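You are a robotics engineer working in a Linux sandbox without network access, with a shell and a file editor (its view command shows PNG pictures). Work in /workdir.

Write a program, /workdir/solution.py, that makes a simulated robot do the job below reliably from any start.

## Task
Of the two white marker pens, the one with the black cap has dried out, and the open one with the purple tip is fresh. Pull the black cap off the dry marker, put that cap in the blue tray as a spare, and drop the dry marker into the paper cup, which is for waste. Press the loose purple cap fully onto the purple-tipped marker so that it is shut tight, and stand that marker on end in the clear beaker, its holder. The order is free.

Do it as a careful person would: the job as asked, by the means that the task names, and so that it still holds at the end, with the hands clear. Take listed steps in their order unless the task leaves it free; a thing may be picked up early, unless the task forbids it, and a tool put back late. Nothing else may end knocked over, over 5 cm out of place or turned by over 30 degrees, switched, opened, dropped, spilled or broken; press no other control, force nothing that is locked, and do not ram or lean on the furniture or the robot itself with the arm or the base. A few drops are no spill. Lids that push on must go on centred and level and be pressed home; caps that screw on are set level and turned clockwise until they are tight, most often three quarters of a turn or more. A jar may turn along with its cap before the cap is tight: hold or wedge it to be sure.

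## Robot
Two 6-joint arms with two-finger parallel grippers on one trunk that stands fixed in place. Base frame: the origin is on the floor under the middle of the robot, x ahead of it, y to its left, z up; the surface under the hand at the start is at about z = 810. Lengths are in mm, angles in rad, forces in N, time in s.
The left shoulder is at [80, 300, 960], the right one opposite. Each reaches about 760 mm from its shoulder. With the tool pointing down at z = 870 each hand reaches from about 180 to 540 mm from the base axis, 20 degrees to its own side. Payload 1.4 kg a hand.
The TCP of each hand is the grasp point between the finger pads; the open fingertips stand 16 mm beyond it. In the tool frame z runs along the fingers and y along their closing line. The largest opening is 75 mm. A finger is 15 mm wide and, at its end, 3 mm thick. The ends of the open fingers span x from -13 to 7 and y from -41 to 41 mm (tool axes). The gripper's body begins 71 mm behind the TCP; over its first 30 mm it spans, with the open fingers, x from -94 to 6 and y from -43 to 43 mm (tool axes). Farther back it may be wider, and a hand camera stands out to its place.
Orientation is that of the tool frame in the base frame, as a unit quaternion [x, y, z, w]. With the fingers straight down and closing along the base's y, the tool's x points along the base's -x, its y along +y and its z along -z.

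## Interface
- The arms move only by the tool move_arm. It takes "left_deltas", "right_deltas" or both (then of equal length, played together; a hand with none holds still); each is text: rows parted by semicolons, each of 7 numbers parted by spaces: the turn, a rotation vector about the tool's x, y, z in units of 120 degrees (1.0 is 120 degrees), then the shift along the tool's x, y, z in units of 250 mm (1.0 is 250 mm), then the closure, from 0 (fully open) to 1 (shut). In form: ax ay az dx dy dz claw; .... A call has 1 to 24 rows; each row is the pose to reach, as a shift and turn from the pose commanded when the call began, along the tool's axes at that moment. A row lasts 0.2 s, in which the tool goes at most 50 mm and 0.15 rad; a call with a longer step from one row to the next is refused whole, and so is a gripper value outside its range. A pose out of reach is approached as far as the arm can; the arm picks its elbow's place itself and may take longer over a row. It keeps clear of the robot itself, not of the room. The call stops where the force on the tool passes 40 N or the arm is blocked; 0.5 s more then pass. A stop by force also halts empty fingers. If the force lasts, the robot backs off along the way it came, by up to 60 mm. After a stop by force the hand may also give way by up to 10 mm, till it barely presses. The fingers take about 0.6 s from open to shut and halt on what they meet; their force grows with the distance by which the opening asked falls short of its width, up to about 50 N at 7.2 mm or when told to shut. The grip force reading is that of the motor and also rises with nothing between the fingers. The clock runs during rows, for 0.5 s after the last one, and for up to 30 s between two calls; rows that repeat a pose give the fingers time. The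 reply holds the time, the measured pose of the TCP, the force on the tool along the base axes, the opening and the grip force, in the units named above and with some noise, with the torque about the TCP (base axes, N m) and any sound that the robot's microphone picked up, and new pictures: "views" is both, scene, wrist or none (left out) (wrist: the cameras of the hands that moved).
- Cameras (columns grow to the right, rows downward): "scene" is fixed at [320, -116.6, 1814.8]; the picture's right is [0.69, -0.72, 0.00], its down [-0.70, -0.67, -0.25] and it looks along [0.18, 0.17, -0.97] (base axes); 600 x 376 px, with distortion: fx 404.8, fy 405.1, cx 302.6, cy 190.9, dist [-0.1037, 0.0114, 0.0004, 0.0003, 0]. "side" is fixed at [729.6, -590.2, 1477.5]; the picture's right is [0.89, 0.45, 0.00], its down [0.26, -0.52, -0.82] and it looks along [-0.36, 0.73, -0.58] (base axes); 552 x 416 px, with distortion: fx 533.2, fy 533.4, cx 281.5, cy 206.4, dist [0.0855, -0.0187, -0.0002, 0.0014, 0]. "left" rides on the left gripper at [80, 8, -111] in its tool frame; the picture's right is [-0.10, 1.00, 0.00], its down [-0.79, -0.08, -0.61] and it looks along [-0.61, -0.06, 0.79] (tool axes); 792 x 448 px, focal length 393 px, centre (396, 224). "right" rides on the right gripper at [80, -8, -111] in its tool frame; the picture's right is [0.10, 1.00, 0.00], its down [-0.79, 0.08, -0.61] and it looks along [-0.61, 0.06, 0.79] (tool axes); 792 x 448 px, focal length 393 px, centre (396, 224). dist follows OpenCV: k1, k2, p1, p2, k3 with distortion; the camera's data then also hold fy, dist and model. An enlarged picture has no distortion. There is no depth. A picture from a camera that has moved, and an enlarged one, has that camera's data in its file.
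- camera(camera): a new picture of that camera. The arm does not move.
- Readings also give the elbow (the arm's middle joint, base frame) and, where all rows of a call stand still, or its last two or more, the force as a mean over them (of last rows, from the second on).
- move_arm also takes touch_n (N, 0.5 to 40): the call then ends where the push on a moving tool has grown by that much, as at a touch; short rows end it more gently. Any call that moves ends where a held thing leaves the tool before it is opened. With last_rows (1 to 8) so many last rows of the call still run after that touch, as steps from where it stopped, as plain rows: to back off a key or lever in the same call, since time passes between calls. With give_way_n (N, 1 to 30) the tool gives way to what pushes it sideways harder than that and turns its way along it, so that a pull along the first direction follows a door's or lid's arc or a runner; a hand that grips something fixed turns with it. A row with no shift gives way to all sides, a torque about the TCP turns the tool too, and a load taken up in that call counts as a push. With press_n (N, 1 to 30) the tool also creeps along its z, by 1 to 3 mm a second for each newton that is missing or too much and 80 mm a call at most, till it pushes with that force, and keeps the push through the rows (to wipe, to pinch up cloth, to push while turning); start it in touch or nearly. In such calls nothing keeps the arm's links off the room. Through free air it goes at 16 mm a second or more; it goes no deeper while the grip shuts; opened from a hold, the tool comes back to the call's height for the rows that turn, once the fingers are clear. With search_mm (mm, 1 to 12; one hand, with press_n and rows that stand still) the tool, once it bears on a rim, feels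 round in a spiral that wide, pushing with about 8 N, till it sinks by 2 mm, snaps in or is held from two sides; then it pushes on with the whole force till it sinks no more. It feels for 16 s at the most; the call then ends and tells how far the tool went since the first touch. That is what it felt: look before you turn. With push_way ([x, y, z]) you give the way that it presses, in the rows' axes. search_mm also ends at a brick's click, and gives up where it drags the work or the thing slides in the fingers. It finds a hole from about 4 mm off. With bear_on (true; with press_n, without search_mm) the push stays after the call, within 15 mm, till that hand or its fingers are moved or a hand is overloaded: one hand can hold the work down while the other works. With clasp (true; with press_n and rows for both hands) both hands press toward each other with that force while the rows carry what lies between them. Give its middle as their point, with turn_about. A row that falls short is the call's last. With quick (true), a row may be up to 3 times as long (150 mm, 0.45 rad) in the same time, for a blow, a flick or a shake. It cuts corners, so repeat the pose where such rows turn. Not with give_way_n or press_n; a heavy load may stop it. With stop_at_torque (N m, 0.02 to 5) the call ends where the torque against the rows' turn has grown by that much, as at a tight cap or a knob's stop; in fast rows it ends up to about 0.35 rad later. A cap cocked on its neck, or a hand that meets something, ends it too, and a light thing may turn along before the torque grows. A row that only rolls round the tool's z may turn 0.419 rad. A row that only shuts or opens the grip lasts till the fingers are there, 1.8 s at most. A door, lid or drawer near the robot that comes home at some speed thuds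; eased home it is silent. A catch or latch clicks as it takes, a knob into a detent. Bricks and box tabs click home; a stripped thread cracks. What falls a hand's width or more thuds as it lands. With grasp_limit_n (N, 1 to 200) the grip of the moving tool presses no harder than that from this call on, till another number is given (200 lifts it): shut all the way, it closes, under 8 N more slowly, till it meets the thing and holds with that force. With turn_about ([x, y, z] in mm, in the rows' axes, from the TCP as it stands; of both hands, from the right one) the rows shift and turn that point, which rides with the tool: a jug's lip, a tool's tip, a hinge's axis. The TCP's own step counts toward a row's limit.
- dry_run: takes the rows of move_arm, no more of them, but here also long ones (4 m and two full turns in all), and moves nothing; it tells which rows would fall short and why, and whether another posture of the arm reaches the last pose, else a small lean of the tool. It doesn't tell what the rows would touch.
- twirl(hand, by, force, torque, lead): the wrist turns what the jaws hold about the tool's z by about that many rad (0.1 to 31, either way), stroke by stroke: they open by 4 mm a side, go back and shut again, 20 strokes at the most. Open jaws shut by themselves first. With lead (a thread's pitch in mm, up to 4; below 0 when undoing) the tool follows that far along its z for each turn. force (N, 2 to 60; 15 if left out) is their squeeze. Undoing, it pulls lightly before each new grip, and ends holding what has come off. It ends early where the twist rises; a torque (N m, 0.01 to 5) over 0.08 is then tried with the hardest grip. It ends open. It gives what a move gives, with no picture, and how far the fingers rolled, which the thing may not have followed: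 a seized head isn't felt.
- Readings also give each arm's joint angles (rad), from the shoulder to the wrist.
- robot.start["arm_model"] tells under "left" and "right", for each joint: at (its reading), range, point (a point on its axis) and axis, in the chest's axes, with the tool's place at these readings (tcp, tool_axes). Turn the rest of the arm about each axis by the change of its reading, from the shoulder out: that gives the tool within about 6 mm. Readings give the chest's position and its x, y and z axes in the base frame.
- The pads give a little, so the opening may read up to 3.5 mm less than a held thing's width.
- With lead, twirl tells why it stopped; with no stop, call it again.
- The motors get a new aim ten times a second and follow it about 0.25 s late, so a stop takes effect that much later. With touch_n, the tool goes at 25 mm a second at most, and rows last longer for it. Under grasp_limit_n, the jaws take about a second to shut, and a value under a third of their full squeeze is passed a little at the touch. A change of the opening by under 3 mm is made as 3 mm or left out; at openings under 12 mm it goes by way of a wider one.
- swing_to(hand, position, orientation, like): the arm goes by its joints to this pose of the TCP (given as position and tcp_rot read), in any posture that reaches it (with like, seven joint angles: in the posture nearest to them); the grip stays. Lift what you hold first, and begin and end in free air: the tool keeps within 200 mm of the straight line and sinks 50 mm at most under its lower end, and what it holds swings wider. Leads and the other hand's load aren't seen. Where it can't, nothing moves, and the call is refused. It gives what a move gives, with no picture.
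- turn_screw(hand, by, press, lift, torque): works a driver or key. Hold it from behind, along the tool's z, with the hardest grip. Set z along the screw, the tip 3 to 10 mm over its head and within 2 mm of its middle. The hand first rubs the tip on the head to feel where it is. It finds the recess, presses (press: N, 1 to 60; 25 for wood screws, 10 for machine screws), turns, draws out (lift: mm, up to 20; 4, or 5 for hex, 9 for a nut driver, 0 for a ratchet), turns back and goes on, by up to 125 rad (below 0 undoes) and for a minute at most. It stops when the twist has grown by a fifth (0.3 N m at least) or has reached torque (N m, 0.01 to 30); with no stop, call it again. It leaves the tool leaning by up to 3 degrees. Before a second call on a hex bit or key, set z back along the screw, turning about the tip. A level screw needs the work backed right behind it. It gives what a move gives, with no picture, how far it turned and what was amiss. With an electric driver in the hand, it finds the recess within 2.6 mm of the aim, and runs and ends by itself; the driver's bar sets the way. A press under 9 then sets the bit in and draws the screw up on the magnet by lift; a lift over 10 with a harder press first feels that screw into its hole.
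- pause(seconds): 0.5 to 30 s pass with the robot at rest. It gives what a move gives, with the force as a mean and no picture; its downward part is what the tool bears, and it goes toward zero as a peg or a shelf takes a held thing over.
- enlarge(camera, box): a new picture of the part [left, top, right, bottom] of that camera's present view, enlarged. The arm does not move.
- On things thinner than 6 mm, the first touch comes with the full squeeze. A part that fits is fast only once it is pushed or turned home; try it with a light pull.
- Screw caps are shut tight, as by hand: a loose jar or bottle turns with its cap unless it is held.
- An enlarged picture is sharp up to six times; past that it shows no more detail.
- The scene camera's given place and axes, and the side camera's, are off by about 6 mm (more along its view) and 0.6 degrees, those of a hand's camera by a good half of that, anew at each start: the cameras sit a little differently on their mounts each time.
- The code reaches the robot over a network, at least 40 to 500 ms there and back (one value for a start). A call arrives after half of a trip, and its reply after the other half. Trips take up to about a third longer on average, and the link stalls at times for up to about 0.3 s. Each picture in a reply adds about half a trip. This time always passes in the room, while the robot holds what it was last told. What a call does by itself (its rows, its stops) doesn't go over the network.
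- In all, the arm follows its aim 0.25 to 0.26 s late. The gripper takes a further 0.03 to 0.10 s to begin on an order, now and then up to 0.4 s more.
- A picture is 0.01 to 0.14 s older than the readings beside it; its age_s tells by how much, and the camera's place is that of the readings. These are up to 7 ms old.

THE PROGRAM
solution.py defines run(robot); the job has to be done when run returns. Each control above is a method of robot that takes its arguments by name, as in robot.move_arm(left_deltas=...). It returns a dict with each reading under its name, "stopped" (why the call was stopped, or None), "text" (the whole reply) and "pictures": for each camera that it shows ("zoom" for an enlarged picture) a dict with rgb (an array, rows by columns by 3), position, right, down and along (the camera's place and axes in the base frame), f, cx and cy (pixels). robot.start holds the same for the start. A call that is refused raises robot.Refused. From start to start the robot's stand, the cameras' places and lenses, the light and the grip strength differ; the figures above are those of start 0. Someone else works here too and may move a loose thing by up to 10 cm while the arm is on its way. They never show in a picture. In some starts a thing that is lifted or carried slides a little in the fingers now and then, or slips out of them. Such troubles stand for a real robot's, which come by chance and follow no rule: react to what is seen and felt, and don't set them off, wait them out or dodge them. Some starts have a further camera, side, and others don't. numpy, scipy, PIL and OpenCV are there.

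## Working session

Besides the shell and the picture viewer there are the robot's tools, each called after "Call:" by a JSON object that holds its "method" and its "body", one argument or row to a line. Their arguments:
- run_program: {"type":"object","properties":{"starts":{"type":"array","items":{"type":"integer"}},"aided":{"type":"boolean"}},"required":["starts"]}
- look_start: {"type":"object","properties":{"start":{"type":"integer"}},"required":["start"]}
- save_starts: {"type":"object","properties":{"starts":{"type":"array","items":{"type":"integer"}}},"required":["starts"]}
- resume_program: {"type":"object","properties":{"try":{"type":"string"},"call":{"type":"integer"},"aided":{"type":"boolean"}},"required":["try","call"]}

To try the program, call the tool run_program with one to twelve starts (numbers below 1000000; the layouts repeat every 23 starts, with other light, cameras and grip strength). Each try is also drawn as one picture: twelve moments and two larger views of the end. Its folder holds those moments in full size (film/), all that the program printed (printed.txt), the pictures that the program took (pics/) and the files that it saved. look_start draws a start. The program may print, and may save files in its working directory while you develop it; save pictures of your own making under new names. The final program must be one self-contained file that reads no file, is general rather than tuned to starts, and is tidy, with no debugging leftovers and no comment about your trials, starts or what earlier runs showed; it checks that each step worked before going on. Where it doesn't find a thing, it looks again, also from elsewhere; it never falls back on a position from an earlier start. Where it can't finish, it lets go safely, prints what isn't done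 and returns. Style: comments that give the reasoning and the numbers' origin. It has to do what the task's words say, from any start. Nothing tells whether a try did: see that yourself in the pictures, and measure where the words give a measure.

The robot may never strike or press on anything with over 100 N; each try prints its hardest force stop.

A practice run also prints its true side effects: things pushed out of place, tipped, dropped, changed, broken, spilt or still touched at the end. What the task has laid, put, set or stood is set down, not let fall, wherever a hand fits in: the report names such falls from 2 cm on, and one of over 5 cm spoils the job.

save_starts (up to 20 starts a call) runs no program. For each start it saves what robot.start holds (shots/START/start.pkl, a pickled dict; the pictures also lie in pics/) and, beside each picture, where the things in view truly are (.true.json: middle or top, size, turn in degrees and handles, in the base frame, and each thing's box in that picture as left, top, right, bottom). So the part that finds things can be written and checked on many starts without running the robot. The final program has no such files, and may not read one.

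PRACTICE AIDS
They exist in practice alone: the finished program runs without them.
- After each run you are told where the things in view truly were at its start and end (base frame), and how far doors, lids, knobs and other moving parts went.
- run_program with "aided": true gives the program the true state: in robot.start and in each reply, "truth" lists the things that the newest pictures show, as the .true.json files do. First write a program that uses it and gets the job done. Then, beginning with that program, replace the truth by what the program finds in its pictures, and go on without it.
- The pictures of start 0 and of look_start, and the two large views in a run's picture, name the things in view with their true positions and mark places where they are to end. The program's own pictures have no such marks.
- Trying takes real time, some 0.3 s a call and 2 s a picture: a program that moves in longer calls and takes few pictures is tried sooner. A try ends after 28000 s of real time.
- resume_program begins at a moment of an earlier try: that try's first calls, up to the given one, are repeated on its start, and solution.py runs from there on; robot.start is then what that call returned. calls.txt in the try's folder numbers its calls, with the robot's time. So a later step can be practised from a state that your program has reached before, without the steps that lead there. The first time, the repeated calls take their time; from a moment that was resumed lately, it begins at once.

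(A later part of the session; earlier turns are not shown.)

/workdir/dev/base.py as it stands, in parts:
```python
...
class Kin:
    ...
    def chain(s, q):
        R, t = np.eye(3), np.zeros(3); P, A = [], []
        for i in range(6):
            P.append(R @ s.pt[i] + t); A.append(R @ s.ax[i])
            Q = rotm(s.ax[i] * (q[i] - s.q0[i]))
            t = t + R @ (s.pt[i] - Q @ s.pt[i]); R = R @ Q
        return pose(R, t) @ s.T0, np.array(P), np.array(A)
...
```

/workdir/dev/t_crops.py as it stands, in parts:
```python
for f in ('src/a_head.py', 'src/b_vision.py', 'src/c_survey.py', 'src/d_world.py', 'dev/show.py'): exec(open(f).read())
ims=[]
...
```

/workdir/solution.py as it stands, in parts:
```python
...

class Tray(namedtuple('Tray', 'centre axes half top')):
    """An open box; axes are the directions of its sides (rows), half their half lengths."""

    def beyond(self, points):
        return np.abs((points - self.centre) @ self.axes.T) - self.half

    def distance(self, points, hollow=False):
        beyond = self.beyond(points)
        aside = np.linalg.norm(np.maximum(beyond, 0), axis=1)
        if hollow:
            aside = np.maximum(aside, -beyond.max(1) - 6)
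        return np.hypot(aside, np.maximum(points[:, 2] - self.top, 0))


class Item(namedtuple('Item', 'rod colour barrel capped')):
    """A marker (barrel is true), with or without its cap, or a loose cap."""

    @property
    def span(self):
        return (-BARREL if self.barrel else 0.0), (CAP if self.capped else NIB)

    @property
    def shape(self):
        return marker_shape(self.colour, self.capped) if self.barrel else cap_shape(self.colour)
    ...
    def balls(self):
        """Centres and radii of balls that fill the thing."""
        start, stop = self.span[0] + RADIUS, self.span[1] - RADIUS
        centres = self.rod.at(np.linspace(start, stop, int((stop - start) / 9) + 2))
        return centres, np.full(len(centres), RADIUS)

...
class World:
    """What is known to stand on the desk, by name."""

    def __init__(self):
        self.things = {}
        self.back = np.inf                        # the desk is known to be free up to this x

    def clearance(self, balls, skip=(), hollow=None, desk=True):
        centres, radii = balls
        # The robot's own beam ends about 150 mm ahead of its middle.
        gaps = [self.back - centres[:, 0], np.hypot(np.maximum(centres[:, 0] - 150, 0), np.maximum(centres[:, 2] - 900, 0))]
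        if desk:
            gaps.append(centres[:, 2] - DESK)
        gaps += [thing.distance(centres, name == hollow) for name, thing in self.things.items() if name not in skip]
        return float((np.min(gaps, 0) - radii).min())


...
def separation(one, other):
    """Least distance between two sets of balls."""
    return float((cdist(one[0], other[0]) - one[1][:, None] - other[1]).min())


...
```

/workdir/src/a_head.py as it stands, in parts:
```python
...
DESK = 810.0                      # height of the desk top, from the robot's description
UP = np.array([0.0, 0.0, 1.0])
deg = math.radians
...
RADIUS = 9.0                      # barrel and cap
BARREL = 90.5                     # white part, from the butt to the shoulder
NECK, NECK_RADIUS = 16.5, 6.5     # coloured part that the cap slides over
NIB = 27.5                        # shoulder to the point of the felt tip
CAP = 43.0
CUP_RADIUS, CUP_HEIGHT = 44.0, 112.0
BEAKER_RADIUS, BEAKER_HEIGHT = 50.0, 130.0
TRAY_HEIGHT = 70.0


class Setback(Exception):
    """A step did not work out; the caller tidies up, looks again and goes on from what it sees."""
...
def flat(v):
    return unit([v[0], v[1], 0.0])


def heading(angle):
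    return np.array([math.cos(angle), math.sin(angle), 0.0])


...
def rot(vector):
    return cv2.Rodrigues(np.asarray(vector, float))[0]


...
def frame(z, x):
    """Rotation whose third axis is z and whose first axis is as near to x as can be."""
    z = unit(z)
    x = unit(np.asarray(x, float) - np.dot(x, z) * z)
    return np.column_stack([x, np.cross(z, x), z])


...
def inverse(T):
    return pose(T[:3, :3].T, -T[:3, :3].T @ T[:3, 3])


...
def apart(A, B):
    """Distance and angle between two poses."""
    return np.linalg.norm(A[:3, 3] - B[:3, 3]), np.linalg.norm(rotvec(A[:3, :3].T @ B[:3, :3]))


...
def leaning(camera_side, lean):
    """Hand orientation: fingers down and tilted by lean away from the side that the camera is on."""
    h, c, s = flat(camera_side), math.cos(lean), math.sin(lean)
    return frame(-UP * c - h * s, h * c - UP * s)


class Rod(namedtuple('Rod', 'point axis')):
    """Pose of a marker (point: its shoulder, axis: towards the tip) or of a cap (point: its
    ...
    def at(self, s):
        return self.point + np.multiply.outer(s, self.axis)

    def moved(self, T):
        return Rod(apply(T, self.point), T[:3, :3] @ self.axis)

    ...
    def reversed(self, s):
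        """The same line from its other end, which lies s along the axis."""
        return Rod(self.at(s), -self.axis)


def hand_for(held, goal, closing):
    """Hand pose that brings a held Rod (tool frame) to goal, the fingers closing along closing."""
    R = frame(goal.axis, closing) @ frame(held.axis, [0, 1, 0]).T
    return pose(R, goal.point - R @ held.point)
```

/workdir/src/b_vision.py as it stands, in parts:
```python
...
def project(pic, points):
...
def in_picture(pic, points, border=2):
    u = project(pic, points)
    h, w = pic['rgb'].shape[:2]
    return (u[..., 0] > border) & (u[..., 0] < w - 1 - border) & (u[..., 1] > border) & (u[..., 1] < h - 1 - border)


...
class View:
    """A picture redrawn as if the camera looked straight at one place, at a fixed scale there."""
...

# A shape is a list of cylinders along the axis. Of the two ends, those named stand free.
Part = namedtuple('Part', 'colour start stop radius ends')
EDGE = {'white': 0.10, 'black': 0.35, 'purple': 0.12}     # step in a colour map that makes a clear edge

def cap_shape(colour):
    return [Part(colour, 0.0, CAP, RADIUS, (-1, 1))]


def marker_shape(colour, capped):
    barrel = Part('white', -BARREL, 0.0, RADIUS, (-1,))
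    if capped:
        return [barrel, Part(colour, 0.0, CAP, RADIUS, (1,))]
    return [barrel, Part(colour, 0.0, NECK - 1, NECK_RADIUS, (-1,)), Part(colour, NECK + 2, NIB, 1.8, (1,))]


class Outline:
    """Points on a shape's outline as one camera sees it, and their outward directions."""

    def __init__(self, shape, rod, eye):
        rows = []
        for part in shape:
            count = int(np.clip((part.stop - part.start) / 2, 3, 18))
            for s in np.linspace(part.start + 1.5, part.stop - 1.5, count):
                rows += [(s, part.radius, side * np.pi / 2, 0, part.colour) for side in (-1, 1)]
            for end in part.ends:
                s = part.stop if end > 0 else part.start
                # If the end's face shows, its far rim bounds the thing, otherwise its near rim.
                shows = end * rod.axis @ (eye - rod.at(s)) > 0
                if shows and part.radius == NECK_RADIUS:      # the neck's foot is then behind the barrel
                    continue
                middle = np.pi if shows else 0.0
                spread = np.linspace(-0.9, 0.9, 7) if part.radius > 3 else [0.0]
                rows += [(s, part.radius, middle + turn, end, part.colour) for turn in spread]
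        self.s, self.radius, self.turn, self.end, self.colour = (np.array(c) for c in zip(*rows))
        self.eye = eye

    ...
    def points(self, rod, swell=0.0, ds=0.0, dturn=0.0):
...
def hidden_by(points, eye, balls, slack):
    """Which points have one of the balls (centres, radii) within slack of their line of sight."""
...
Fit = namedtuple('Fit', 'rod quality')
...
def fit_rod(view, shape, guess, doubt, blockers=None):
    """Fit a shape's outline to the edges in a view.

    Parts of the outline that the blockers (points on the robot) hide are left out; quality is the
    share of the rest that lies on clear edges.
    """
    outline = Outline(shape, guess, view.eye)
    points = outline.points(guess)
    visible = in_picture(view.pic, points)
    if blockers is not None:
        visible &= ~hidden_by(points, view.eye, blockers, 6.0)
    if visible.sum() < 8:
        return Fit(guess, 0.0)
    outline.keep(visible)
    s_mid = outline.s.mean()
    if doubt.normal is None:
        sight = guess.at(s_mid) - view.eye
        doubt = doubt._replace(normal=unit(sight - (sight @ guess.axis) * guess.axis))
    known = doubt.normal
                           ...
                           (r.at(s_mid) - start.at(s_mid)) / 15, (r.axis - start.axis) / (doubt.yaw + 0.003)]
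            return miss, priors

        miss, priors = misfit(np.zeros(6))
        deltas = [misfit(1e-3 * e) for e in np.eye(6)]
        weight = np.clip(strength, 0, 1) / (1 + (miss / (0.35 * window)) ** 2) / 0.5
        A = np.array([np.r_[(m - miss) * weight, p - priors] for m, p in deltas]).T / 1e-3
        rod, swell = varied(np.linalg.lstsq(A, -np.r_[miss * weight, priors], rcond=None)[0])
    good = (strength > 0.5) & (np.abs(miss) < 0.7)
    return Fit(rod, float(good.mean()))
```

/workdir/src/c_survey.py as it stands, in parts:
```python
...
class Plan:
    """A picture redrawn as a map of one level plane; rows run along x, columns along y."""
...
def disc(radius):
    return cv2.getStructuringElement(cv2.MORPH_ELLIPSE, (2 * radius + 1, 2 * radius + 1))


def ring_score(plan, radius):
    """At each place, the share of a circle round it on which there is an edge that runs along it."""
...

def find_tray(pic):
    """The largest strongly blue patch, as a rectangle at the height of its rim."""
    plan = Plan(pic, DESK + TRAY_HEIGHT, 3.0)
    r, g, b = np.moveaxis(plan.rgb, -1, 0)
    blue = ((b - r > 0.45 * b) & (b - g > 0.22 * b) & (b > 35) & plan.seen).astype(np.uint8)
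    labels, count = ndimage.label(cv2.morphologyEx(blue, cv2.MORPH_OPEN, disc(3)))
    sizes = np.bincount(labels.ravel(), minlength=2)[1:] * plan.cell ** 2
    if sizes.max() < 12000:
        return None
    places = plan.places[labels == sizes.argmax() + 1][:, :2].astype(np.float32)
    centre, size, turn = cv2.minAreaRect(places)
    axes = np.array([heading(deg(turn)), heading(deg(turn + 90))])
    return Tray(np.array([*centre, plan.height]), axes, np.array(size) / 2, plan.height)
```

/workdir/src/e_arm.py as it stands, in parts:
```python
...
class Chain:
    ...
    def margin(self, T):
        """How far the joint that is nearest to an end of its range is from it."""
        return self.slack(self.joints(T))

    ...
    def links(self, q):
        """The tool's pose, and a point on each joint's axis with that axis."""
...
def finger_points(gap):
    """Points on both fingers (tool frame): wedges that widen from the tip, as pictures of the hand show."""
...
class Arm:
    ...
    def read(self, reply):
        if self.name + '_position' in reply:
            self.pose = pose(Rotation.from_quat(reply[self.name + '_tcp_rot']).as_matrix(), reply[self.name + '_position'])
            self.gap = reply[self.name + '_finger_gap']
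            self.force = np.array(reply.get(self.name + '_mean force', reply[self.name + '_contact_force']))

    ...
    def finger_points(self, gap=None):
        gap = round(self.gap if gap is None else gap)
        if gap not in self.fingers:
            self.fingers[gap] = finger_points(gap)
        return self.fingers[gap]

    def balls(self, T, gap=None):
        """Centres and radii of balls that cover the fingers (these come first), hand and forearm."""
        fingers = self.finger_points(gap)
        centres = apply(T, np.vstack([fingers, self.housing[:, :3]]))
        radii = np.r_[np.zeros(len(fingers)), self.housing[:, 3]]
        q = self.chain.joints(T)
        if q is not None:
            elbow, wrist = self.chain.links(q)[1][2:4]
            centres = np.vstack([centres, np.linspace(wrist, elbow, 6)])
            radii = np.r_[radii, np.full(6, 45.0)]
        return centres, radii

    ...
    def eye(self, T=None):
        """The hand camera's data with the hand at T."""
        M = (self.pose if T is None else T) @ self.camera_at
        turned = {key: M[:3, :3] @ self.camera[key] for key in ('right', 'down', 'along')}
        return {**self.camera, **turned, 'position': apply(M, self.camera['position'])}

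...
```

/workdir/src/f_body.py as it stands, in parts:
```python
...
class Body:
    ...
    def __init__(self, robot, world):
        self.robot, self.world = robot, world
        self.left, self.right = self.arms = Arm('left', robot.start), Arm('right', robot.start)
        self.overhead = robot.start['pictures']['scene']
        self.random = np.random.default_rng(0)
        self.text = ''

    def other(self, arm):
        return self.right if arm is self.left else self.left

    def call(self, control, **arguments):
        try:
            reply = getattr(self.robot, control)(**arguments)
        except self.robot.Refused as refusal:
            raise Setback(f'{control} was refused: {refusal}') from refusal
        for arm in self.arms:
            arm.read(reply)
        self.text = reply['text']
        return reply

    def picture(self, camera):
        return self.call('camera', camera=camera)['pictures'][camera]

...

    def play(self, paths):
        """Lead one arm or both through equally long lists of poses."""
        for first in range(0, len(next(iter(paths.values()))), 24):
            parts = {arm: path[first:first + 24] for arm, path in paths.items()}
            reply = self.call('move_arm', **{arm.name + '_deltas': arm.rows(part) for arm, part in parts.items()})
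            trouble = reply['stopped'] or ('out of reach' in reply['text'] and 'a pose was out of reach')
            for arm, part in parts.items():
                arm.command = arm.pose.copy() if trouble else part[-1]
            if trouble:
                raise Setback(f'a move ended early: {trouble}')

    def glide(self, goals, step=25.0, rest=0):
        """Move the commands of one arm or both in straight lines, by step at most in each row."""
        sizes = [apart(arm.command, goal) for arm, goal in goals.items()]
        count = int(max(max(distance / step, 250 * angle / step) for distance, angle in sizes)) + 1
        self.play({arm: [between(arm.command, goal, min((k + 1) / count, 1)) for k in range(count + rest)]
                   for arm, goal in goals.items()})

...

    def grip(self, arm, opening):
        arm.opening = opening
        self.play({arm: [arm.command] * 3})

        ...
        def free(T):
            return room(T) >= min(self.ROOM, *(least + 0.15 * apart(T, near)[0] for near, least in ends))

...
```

View /workdir/v/m.png

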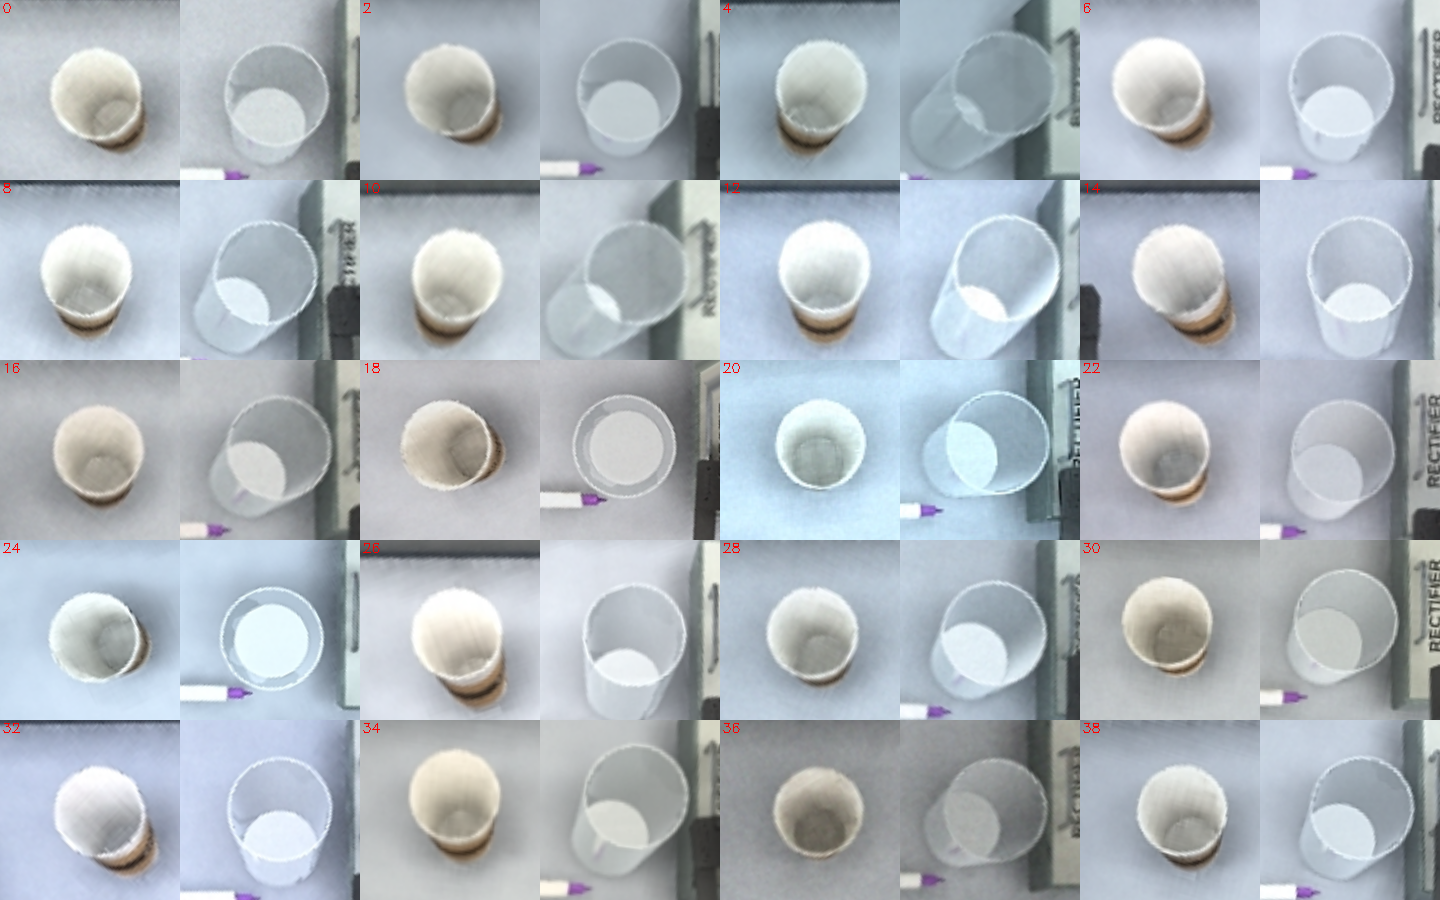

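```bash
cd /workdir; python - <<'E'
s=open('src/b_vision.py').read()
s=s.replace('''# A shape is a list of cylinders along the axis. Of the two ends, those named stand free.
Part = namedtuple('Part', 'colour start stop radius ends')''','''# A shape is a list of cylinders along the axis. Their ends (-1, 1) stand free or butt on the next part.
Part = namedtuple('Part', 'colour start stop radius free butting')''')
a=s.index('def cap_shape'); b=s.index('class Outline')
s=s[:a]+'''def cap_shape(colour):
    return [Part(colour, 0.0, CAP, RADIUS, (-1, 1), ())]


def marker_shape(colour, capped):
    barrel = Part('white', -BARREL, 0.0, RADIUS, (-1,), (1,))
    if capped:
        return [barrel, Part(colour, 0.0, CAP, RADIUS, (1,), (-1,))]
    return [barrel, Part(colour, 0.0, NECK - 1, NECK_RADIUS, (), (-1,)), Part(colour, NECK + 2, NIB, 1.8, (1,), ())]


'''+s[b:]
s=s.replace('''            for end in part.ends:
''','''            for end in part.free + part.butting:
''')
s=s.replace('''                if shows and part.radius == NECK_RADIUS:      # the neck's foot is then behind the barrel
''','''                if shows and end in part.butting:     # hidden by the next part
''')
s=s.replace('''    good = (strength > 0.5) & (np.abs(miss) < 0.7)
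    return Fit(rod, float(good.mean()))
''','''    good = (strength > 0.5) & (np.abs(miss) < 0.7)
    shares = [good[outline.colour == colour].mean() for colour in set(outline.colour) if (outline.colour == colour).sum() > 5]
    return Fit(rod, float(good.mean() + min(shares, default=0.0)) / 2)
''')
s=s.replace("    share of the rest that lies on clear edges.\n","    share of the rest that lies on clear edges, with extra weight on the colour that fits worst.\n")
s=s.replace("Parts of the outline that the blockers (points on the robot) hide","Parts of the outline that the blockers (balls on the robot) hide")
s=s.replace("visible &= ~hidden_by(points, view.eye, blockers, 6.0)","visible &= ~hidden_by(points, view.eye, blockers, 4.0)")
open('src/b_vision.py','w').write(s)

s=open('src/c_survey.py').read()
a=s.index('def find_tray')
s=s[:a]+'''def fit_rim(pic, guess, radius):
    """Middle of the ring nearest to guess, how clear it is, and how much warmer in hue it is inside than outside."""
    plan = Plan(pic, guess[2], 1.0, guess[:2] - 85, guess[:2] + 85)
    score = np.where(np.linalg.norm(plan.places - guess, axis=-1) < 14, ring_score(plan, radius - 1), -1)
    k = np.unravel_index(score.argmax(), score.shape)
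    r = np.linalg.norm(plan.places - plan.places[k], axis=-1)
    warmth = np.log((plan.rgb[..., 0] + 10) / (plan.rgb[..., 2] + 10))
    return plan.places[k], score[k], np.median(warmth[r < radius - 8]) - np.median(warmth[(r > radius + 12) & (r < radius + 25)])


def find_tray(pic):
    """The largest strongly blue patch; its footprint is what looks blue at both the rim's and the desk's height."""
    blue = True
    for height in (DESK + 5, DESK + TRAY_HEIGHT):
        plan = Plan(pic, height, 3.0)
        r, g, b = np.moveaxis(plan.rgb, -1, 0)
        blue = blue & (b - r > 0.45 * b) & (b - g > 0.22 * b) & (b > 25) & plan.seen
    labels, _ = ndimage.label(cv2.morphologyEx(blue.astype(np.uint8), cv2.MORPH_OPEN, disc(2)))
    sizes = np.bincount(labels.ravel(), minlength=2)[1:] * plan.cell ** 2
    if sizes.max() < 12000:                       # a quarter of the tray
        return None
    places = plan.places[labels == sizes.argmax() + 1][:, :2].astype(np.float32)
    centre, size, turn = cv2.minAreaRect(places)
    axes = np.array([heading(deg(turn)), heading(deg(turn + 90))])
    return Tray(np.array([*centre, plan.height]), axes, np.array(size) / 2 + 3)


'''
open('src/c_survey.py','w').write(s)
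E
cat > src/d_world.py <<'E'
# ---------------------------------------------------------------- what stands on the desk

class Vessel(namedtuple('Vessel', 'centre radius foot')):
    """An upright round container: the middle and radius of its rim, and the radius of its foot."""

    def distance(self, points, hollow=False):
        over = points[:, 2] - self.centre[2]
        wall = np.interp(points[:, 2], [DESK, self.centre[2]], [self.foot, self.radius])
        aside = np.linalg.norm(points[:, :2] - self.centre[:2], axis=1)
        aside = np.maximum(aside - self.radius - 1, wall - 3 - aside if hollow else 0)
        return np.hypot(np.maximum(aside, 0), np.maximum(over, 0))

    def contains(self, point):
        return np.linalg.norm((point - self.centre)[:2]) < self.radius

    def marks(self):
        return self.centre + self.radius * np.array([heading(angle) for angle in np.arange(12) * np.pi / 6])

    def shifted(self, shift):
        return self._replace(centre=self.centre + shift)


class Tray(namedtuple('Tray', 'centre axes half')):
    """An open box: the middle of its rim, the directions of its sides (rows) and their half lengths."""

    def distance(self, points, hollow=False):
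        beyond = np.abs((points - self.centre) @ self.axes.T) - self.half
        aside = np.linalg.norm(np.maximum(beyond, 0), axis=1)
        if hollow:
            aside = np.maximum(aside, -beyond.max(1) - 6)
        return np.hypot(aside, np.maximum(points[:, 2] - self.centre[2], 0))

    def contains(self, point):
        return bool((np.abs(self.axes @ (point - self.centre)) < self.half).all())

    def marks(self):
        return self.centre + np.array(list(itertools.product((-1, 0, 1), repeat=2))) * self.half @ self.axes

    def shifted(self, shift):
        return self._replace(centre=self.centre + shift)


class Item(namedtuple('Item', 'rod colour barrel capped')):
    """A marker (barrel is true), with or without its cap, or a loose cap."""

    @property
    def name(self):
        return self.colour + (' marker' if self.barrel else ' cap')

    @property
    def span(self):
        return (-BARREL if self.barrel else 0.0), (CAP if self.capped else NIB)

    @property
    def shape(self):
        return marker_shape(self.colour, self.capped) if self.barrel else cap_shape(self.colour)

    @property
    def centre(self):
        return self.rod.at(sum(self.span) / 2)

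    @property
    def standing(self):
        return abs(self.rod.axis[2]) > 0.7

    def balls(self):
        """Centres and radii of balls that fill the thing."""
        start, stop = self.span[0] + RADIUS, self.span[1] - RADIUS
        centres = self.rod.at(np.linspace(start, stop, int((stop - start) / 9) + 2))
        return centres, np.full(len(centres), RADIUS)

    def distance(self, points, hollow=False):
        s = np.clip((points - self.rod.point) @ self.rod.axis, self.span[0] + 6, self.span[1] - 6)
        return np.linalg.norm(points - self.rod.at(s), axis=1) - RADIUS

    def marks(self):
        return self.balls()[0]

    def lowest(self):
        return self.rod.at(np.array(self.span))[:, 2].min() - RADIUS * math.hypot(*self.rod.axis[:2])

    def placed(self, rod):
        return self._replace(rod=rod)

    def shifted(self, shift):
        return self.placed(self.rod.shifted(shift))


class World:
    """What is known to stand on the desk, by name."""

    def __init__(self):
        self.things = {}
        self.back = np.inf                        # the desk is known to be free up to this x

    def clearance(self, balls, skip=(), hollow=None, desk=True):
        centres, radii = balls
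        # The beam that carries the arms reaches about 150 mm ahead and up to z = 900.
        beam = np.linalg.norm(np.maximum(centres[:, [0, 2]] - [150, 900], 0), axis=1)
        gaps = [beam, self.back - centres[:, 0]] + [centres[:, 2] - DESK] * desk
        gaps += [thing.distance(centres, name == hollow) for name, thing in self.things.items() if name not in skip]
        return float((np.min(gaps, 0) - radii).min())


def joined(*sets):
    return np.vstack([centres for centres, _ in sets]), np.concatenate([radii for _, radii in sets])


def separation(one, other):
    """Least distance between two sets of balls."""
    return float((cdist(one[0], other[0]) - one[1][:, None] - other[1]).min())


E
python - <<'E'
s=open('/workdir/src/f_body.py').read()
a=s.index('    def picture(self'); b=s.index('    def play(self')
s=s[:a]+'''    def recalibrate(self, shift):
        """Move the overhead camera, and all that it has located, into agreement with the arm at work."""
        shift = shift * [1, 1, 0]
        self.overhead = {**self.overhead, 'position': self.overhead['position'] + shift}
        self.world.things = {name: thing.shifted(shift) for name, thing in self.world.things.items()}

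    def overview(self):
        return {**self.call('camera', camera='scene')['pictures']['scene'], 'position': self.overhead['position']}

    def enlarged(self, camera, centre, size):
        """An enlarged picture that holds a square of the given size round a place."""
        data = self.overhead if camera == 'scene' else getattr(self, camera).eye()
        if not in_picture(data, centre):
            raise Setback(f'the {camera} camera does not see the place')
        height, width = data['rgb'].shape[:2]
        right, down, _ = frame(centre - data['position'], data['right']).T
        u = project(data, [centre + (a * right + b * down) * size / 2 for a in (-1, 1) for b in (-1, 1)])
        half = max(np.ptp(u[:, 0]) / width, np.ptp(u[:, 1]) / height, 1 / 6) * np.array([width, height]) / 2
        low, high = np.maximum(u.mean(0) - half, 0), np.minimum(u.mean(0) + half, [width, height])
        pic = self.call('enlarge', camera=camera, box=[int(v) for v in (*low, *high)])['pictures']['zoom']
        return {**pic, 'position': data['position']} if camera == 'scene' else pic

    def close_up(self, camera, centre, size):
        return View(self.enlarged(camera, centre, size), centre, size)

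    def blockers(self):
        return joined(*(arm.balls(arm.pose) for arm in self.arms))

'''+s[b:]
s=s.replace('''    def grip(self, arm, opening):''','''    def lower(self, arm, distance):
        """Go down by up to distance, till the hand stops following; the push is then about 3 N."""
        floor, stalled = arm.pose[2, 3] - distance, 0
        for _ in range(int(distance / 3) + 4):
            before = arm.pose[2, 3]
            if before < floor + 1 or stalled == 2:
                break
            self.glide({arm: shifted(arm.command, -3 * UP)}, rest=1)
            # Friction can hold the joints back for one step, but hardly for two.
            stalled = stalled + 1 if before - arm.pose[2, 3] < 1.5 else 0

    def grip(self, arm, opening):''')
s=s.replace("        self.text = ''\n","").replace("        self.text = reply['text']\n","")
open('/workdir/src/f_body.py','w').write(s)

s=open('/workdir/src/e_arm.py').read()
s=s.replace('''            elbow, wrist = self.chain.links(q)[1][2:4]
            centres = np.vstack([centres, np.linspace(wrist, elbow, 6)])
            radii = np.r_[radii, np.full(6, 45.0)]''','''            shoulder, elbow, wrist = self.chain.links(q)[1][1:4]
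            centres = np.vstack([centres, np.linspace(wrist, elbow, 6), np.linspace(elbow, shoulder, 6)[1:3]])
            radii = np.r_[radii, np.full(8, 45.0)]''')
s=s.replace("the fingers (these come first), hand and forearm.","the fingers (these come first), the hand and the arm.")
open('/workdir/src/e_arm.py','w').write(s)
E
cat > src/g_plan.py <<'E'
# ---------------------------------------------------------------- choosing poses

HOVER = 50.0                      # height over a grasp from which the hand camera sees the thing well
FINGERTIP = np.array([0.0, 0.0, 16.0])


class Grasp(namedtuple('Grasp', 'arm turn lean spot opening')):
    """A way to take a thing off the desk.

    turn gives the camera's side: its heading for a standing cap, otherwise its angle from the
    thing's axis. spot is the place along the axis that the fingertips go to.
    """

    def pose(self, item):
        target = item.rod.at(self.spot)
        if item.standing:
            R = leaning(heading(self.turn), self.lean)
            return pose(R, target - R @ FINGERTIP)
        R = leaning(rot(self.turn * UP) @ item.rod.axis, self.lean)
        lowest = (self.arm.finger_points(self.opening) @ R[2]).min()
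        return pose(R, np.r_[(target - R @ FINGERTIP)[:2], DESK + 1 - lowest])

    def held(self, item):
        """The thing in the tool frame once the fingers have centred it."""
        return item.placed(item.rod.moved(inverse(self.pose(item))))


def plan_grasps(body, item, arms, spots, suits=lambda held: True):
    """The feasible grasps, best first: much room round the hand and in the joints, and a moderate lean."""
    if item.standing:
        styles = itertools.product(np.arange(0, 2 * np.pi, deg(15)), np.radians([20, 30, 40]), [CAP / 2])
    else:
        styles = itertools.product((0, np.pi), np.radians([-30, -20, -10, 0, 10, 20, 30, 38, 45]), spots)
    found = []
    for (turn, lean, spot), arm, opening in itertools.product(styles, arms, (42, 32)):
        grasp = Grasp(arm, turn, lean, spot, opening)
        T = grasp.pose(item)
        above = shifted(T, HOVER * UP)
        slack = min(arm.chain.margin(T), arm.chain.margin(above))
        if slack < 0.1 or not suits(grasp.held(item)):
            continue
        centres, radii = arm.balls(T, opening)
        tips = np.linalg.norm(centres - T[:3, 3], axis=1) < 45
        # Neighbours are located relative to the thing itself, so the fingertips may pass them closely.
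        room = min(body.world.clearance((centres[tips], radii[tips]), [item.name], desk=False) + 8,
                   body.world.clearance((centres[~tips], radii[~tips]), [item.name]),
                   body.world.clearance(arm.balls(above, opening), [item.name]))
        if room > 9:
            ease = abs(lean - deg(30)) if item.standing else abs(lean)
            found.append((min(room, 30) / 20 + min(slack, 0.35) / 0.35 - ease + opening / 40, grasp))
    return [grasp for _, grasp in sorted(found, key=lambda f: -f[0])]


def far_end(held):
    """A held marker as a Rod whose point is the end that lies farther from the hand, its axis pointing there."""
    start, stop = held.span
    if np.linalg.norm(held.rod.at(stop)) > np.linalg.norm(held.rod.at(start)):
        return Rod(held.rod.at(stop), held.rod.axis)
    return held.rod.reversed(start)


def plan_insertion(body, arm, held, name, near=None):
    """Hand poses that lower a marker end first into the cup or the beaker, or None if there are none.

    The wrist cannot point down from high up, so the marker comes in at a slant and is raised
    upright on the way. With near, only paths that begin about there are wanted.
    """
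    vessel, foot = body.world.things[name], far_end(held)
    floor = DESK + FLOORS[name]
    towards = flat(arm.chain.foot - vessel.centre)
    # In the beaker the marker has to stand and be set down; the cup is only for waste.
    slants, fall = ((0, 6), 12) if name == 'beaker' else ((0, 8, 15), 40)
    heights = np.linspace(vessel.centre[2] + 25, floor + 8, 12)
    best, best_score = None, -np.inf
    for swing, roll, first, last in itertools.product((0, -0.6, 0.6), np.arange(12) * np.pi / 6, (0, 15, 30, 45, 60), slants):
        side = rot(swing * UP) @ towards
        path = []
        for k, height in enumerate(heights):
            slant = deg(last + (first - last) * (1 - k / (len(heights) - 1)) ** 1.5)
            down = -UP * math.cos(slant) - side * math.sin(slant)
            aside = min(max(vessel.centre[2] - height, 0) * math.tan(slant) / 2, 10)
            goal = Rod(np.r_[vessel.centre[:2], height] - aside * side, down)
            path.append(hand_for(foot, goal, rot(roll * down) @ np.cross(UP, side)))
            if arm.chain.margin(path[-1]) < 0.08 or (k == 0 and near is not None and apart(path[0], near)[1] > 0.45):
                break
        else:
            slack = min(map(arm.chain.margin, path))
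            score = min(slack, 0.25) / 0.25 - first / 100 - last / 10
            if score + 1.5 < best_score:
                continue
            rooms = [min(body.world.clearance(arm.balls(T, 32), hollow=name),
                         body.world.clearance(held.placed(held.rod.moved(T)).balls(), hollow=name, desk=False)) for T in path]
            count = next((k for k, room in enumerate(rooms) if room < 9), len(path))
            if count and heights[count - 1] - floor - 8 <= fall:
                score += min(*rooms[:count], 22) / 15 - (heights[count - 1] - heights[-1]) / 15
                if score > best_score:
                    best, best_score = path[:count], score
    return best


def plan_laying(body, arm, held, places, floor, hollow=None):
    """The hand pose that lays a held thing down at one of the places (the first are best), or None."""
    best, best_score = None, -np.inf
    for turn, lean in itertools.product(np.arange(12) * np.pi / 6, np.radians([-38, -25, -12, 0, 12, 22, 30, 40])):
        R = leaning(heading(turn), lean)
        item = held.placed(held.rod.moved(pose(R, np.zeros(3))))
        sunk = min(item.lowest(), (arm.finger_points(32) @ R[2]).min())
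        # How far its middle drops once it is let go; a cap may also be stood on its mouth.
        stands = not item.barrel and item.rod.axis[2] > 0.985
        drop = item.centre[2] - sunk - (CAP / 2 if stands else RADIUS)
        if drop > 16:
            continue
        for rank, place in enumerate(places):
            T = pose(R, np.r_[(place - item.centre)[:2], floor - sunk])
            slack = min(arm.chain.margin(T), arm.chain.margin(shifted(T, 95 * UP if hollow else HOVER * UP)))
            if slack > 0.08:
                centres, radii = arm.balls(T, 32)
                far = np.linalg.norm(centres - T[:3, 3], axis=1) > 60
                room = min(body.world.clearance(joined((centres, radii), item.shifted(T[:3, 3]).balls()), hollow=hollow, desk=False),
                           body.world.clearance((centres[far], radii[far]), hollow=hollow) + 10)
                score = min(room, 40) / 20 + min(slack, 0.25) / 0.25 - drop / 8 - rank / 10
                if room > 18 and score > best_score:
                    best, best_score = T, score
    return best


E
python - <<'E'
s=open('/workdir/src/a_head.py').read()
s=s.replace('''CUP_RADIUS, CUP_HEIGHT = 44.0, 112.0
BEAKER_RADIUS, BEAKER_HEIGHT = 50.0, 130.0
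TRAY_HEIGHT = 70.0
''','''VESSELS = {'cup': (112.0, 44.0, 31.0), 'beaker': (130.0, 50.0, 50.0)}     # height, radius of rim and of foot
TRAY_HEIGHT = 70.0
FLOORS = {'cup': 8.0, 'beaker': 7.0, 'tray': 3.0}                         # inner floor over the desk
''')
open('/workdir/src/a_head.py','w').write(s)
E
```

```text
(no output)
```

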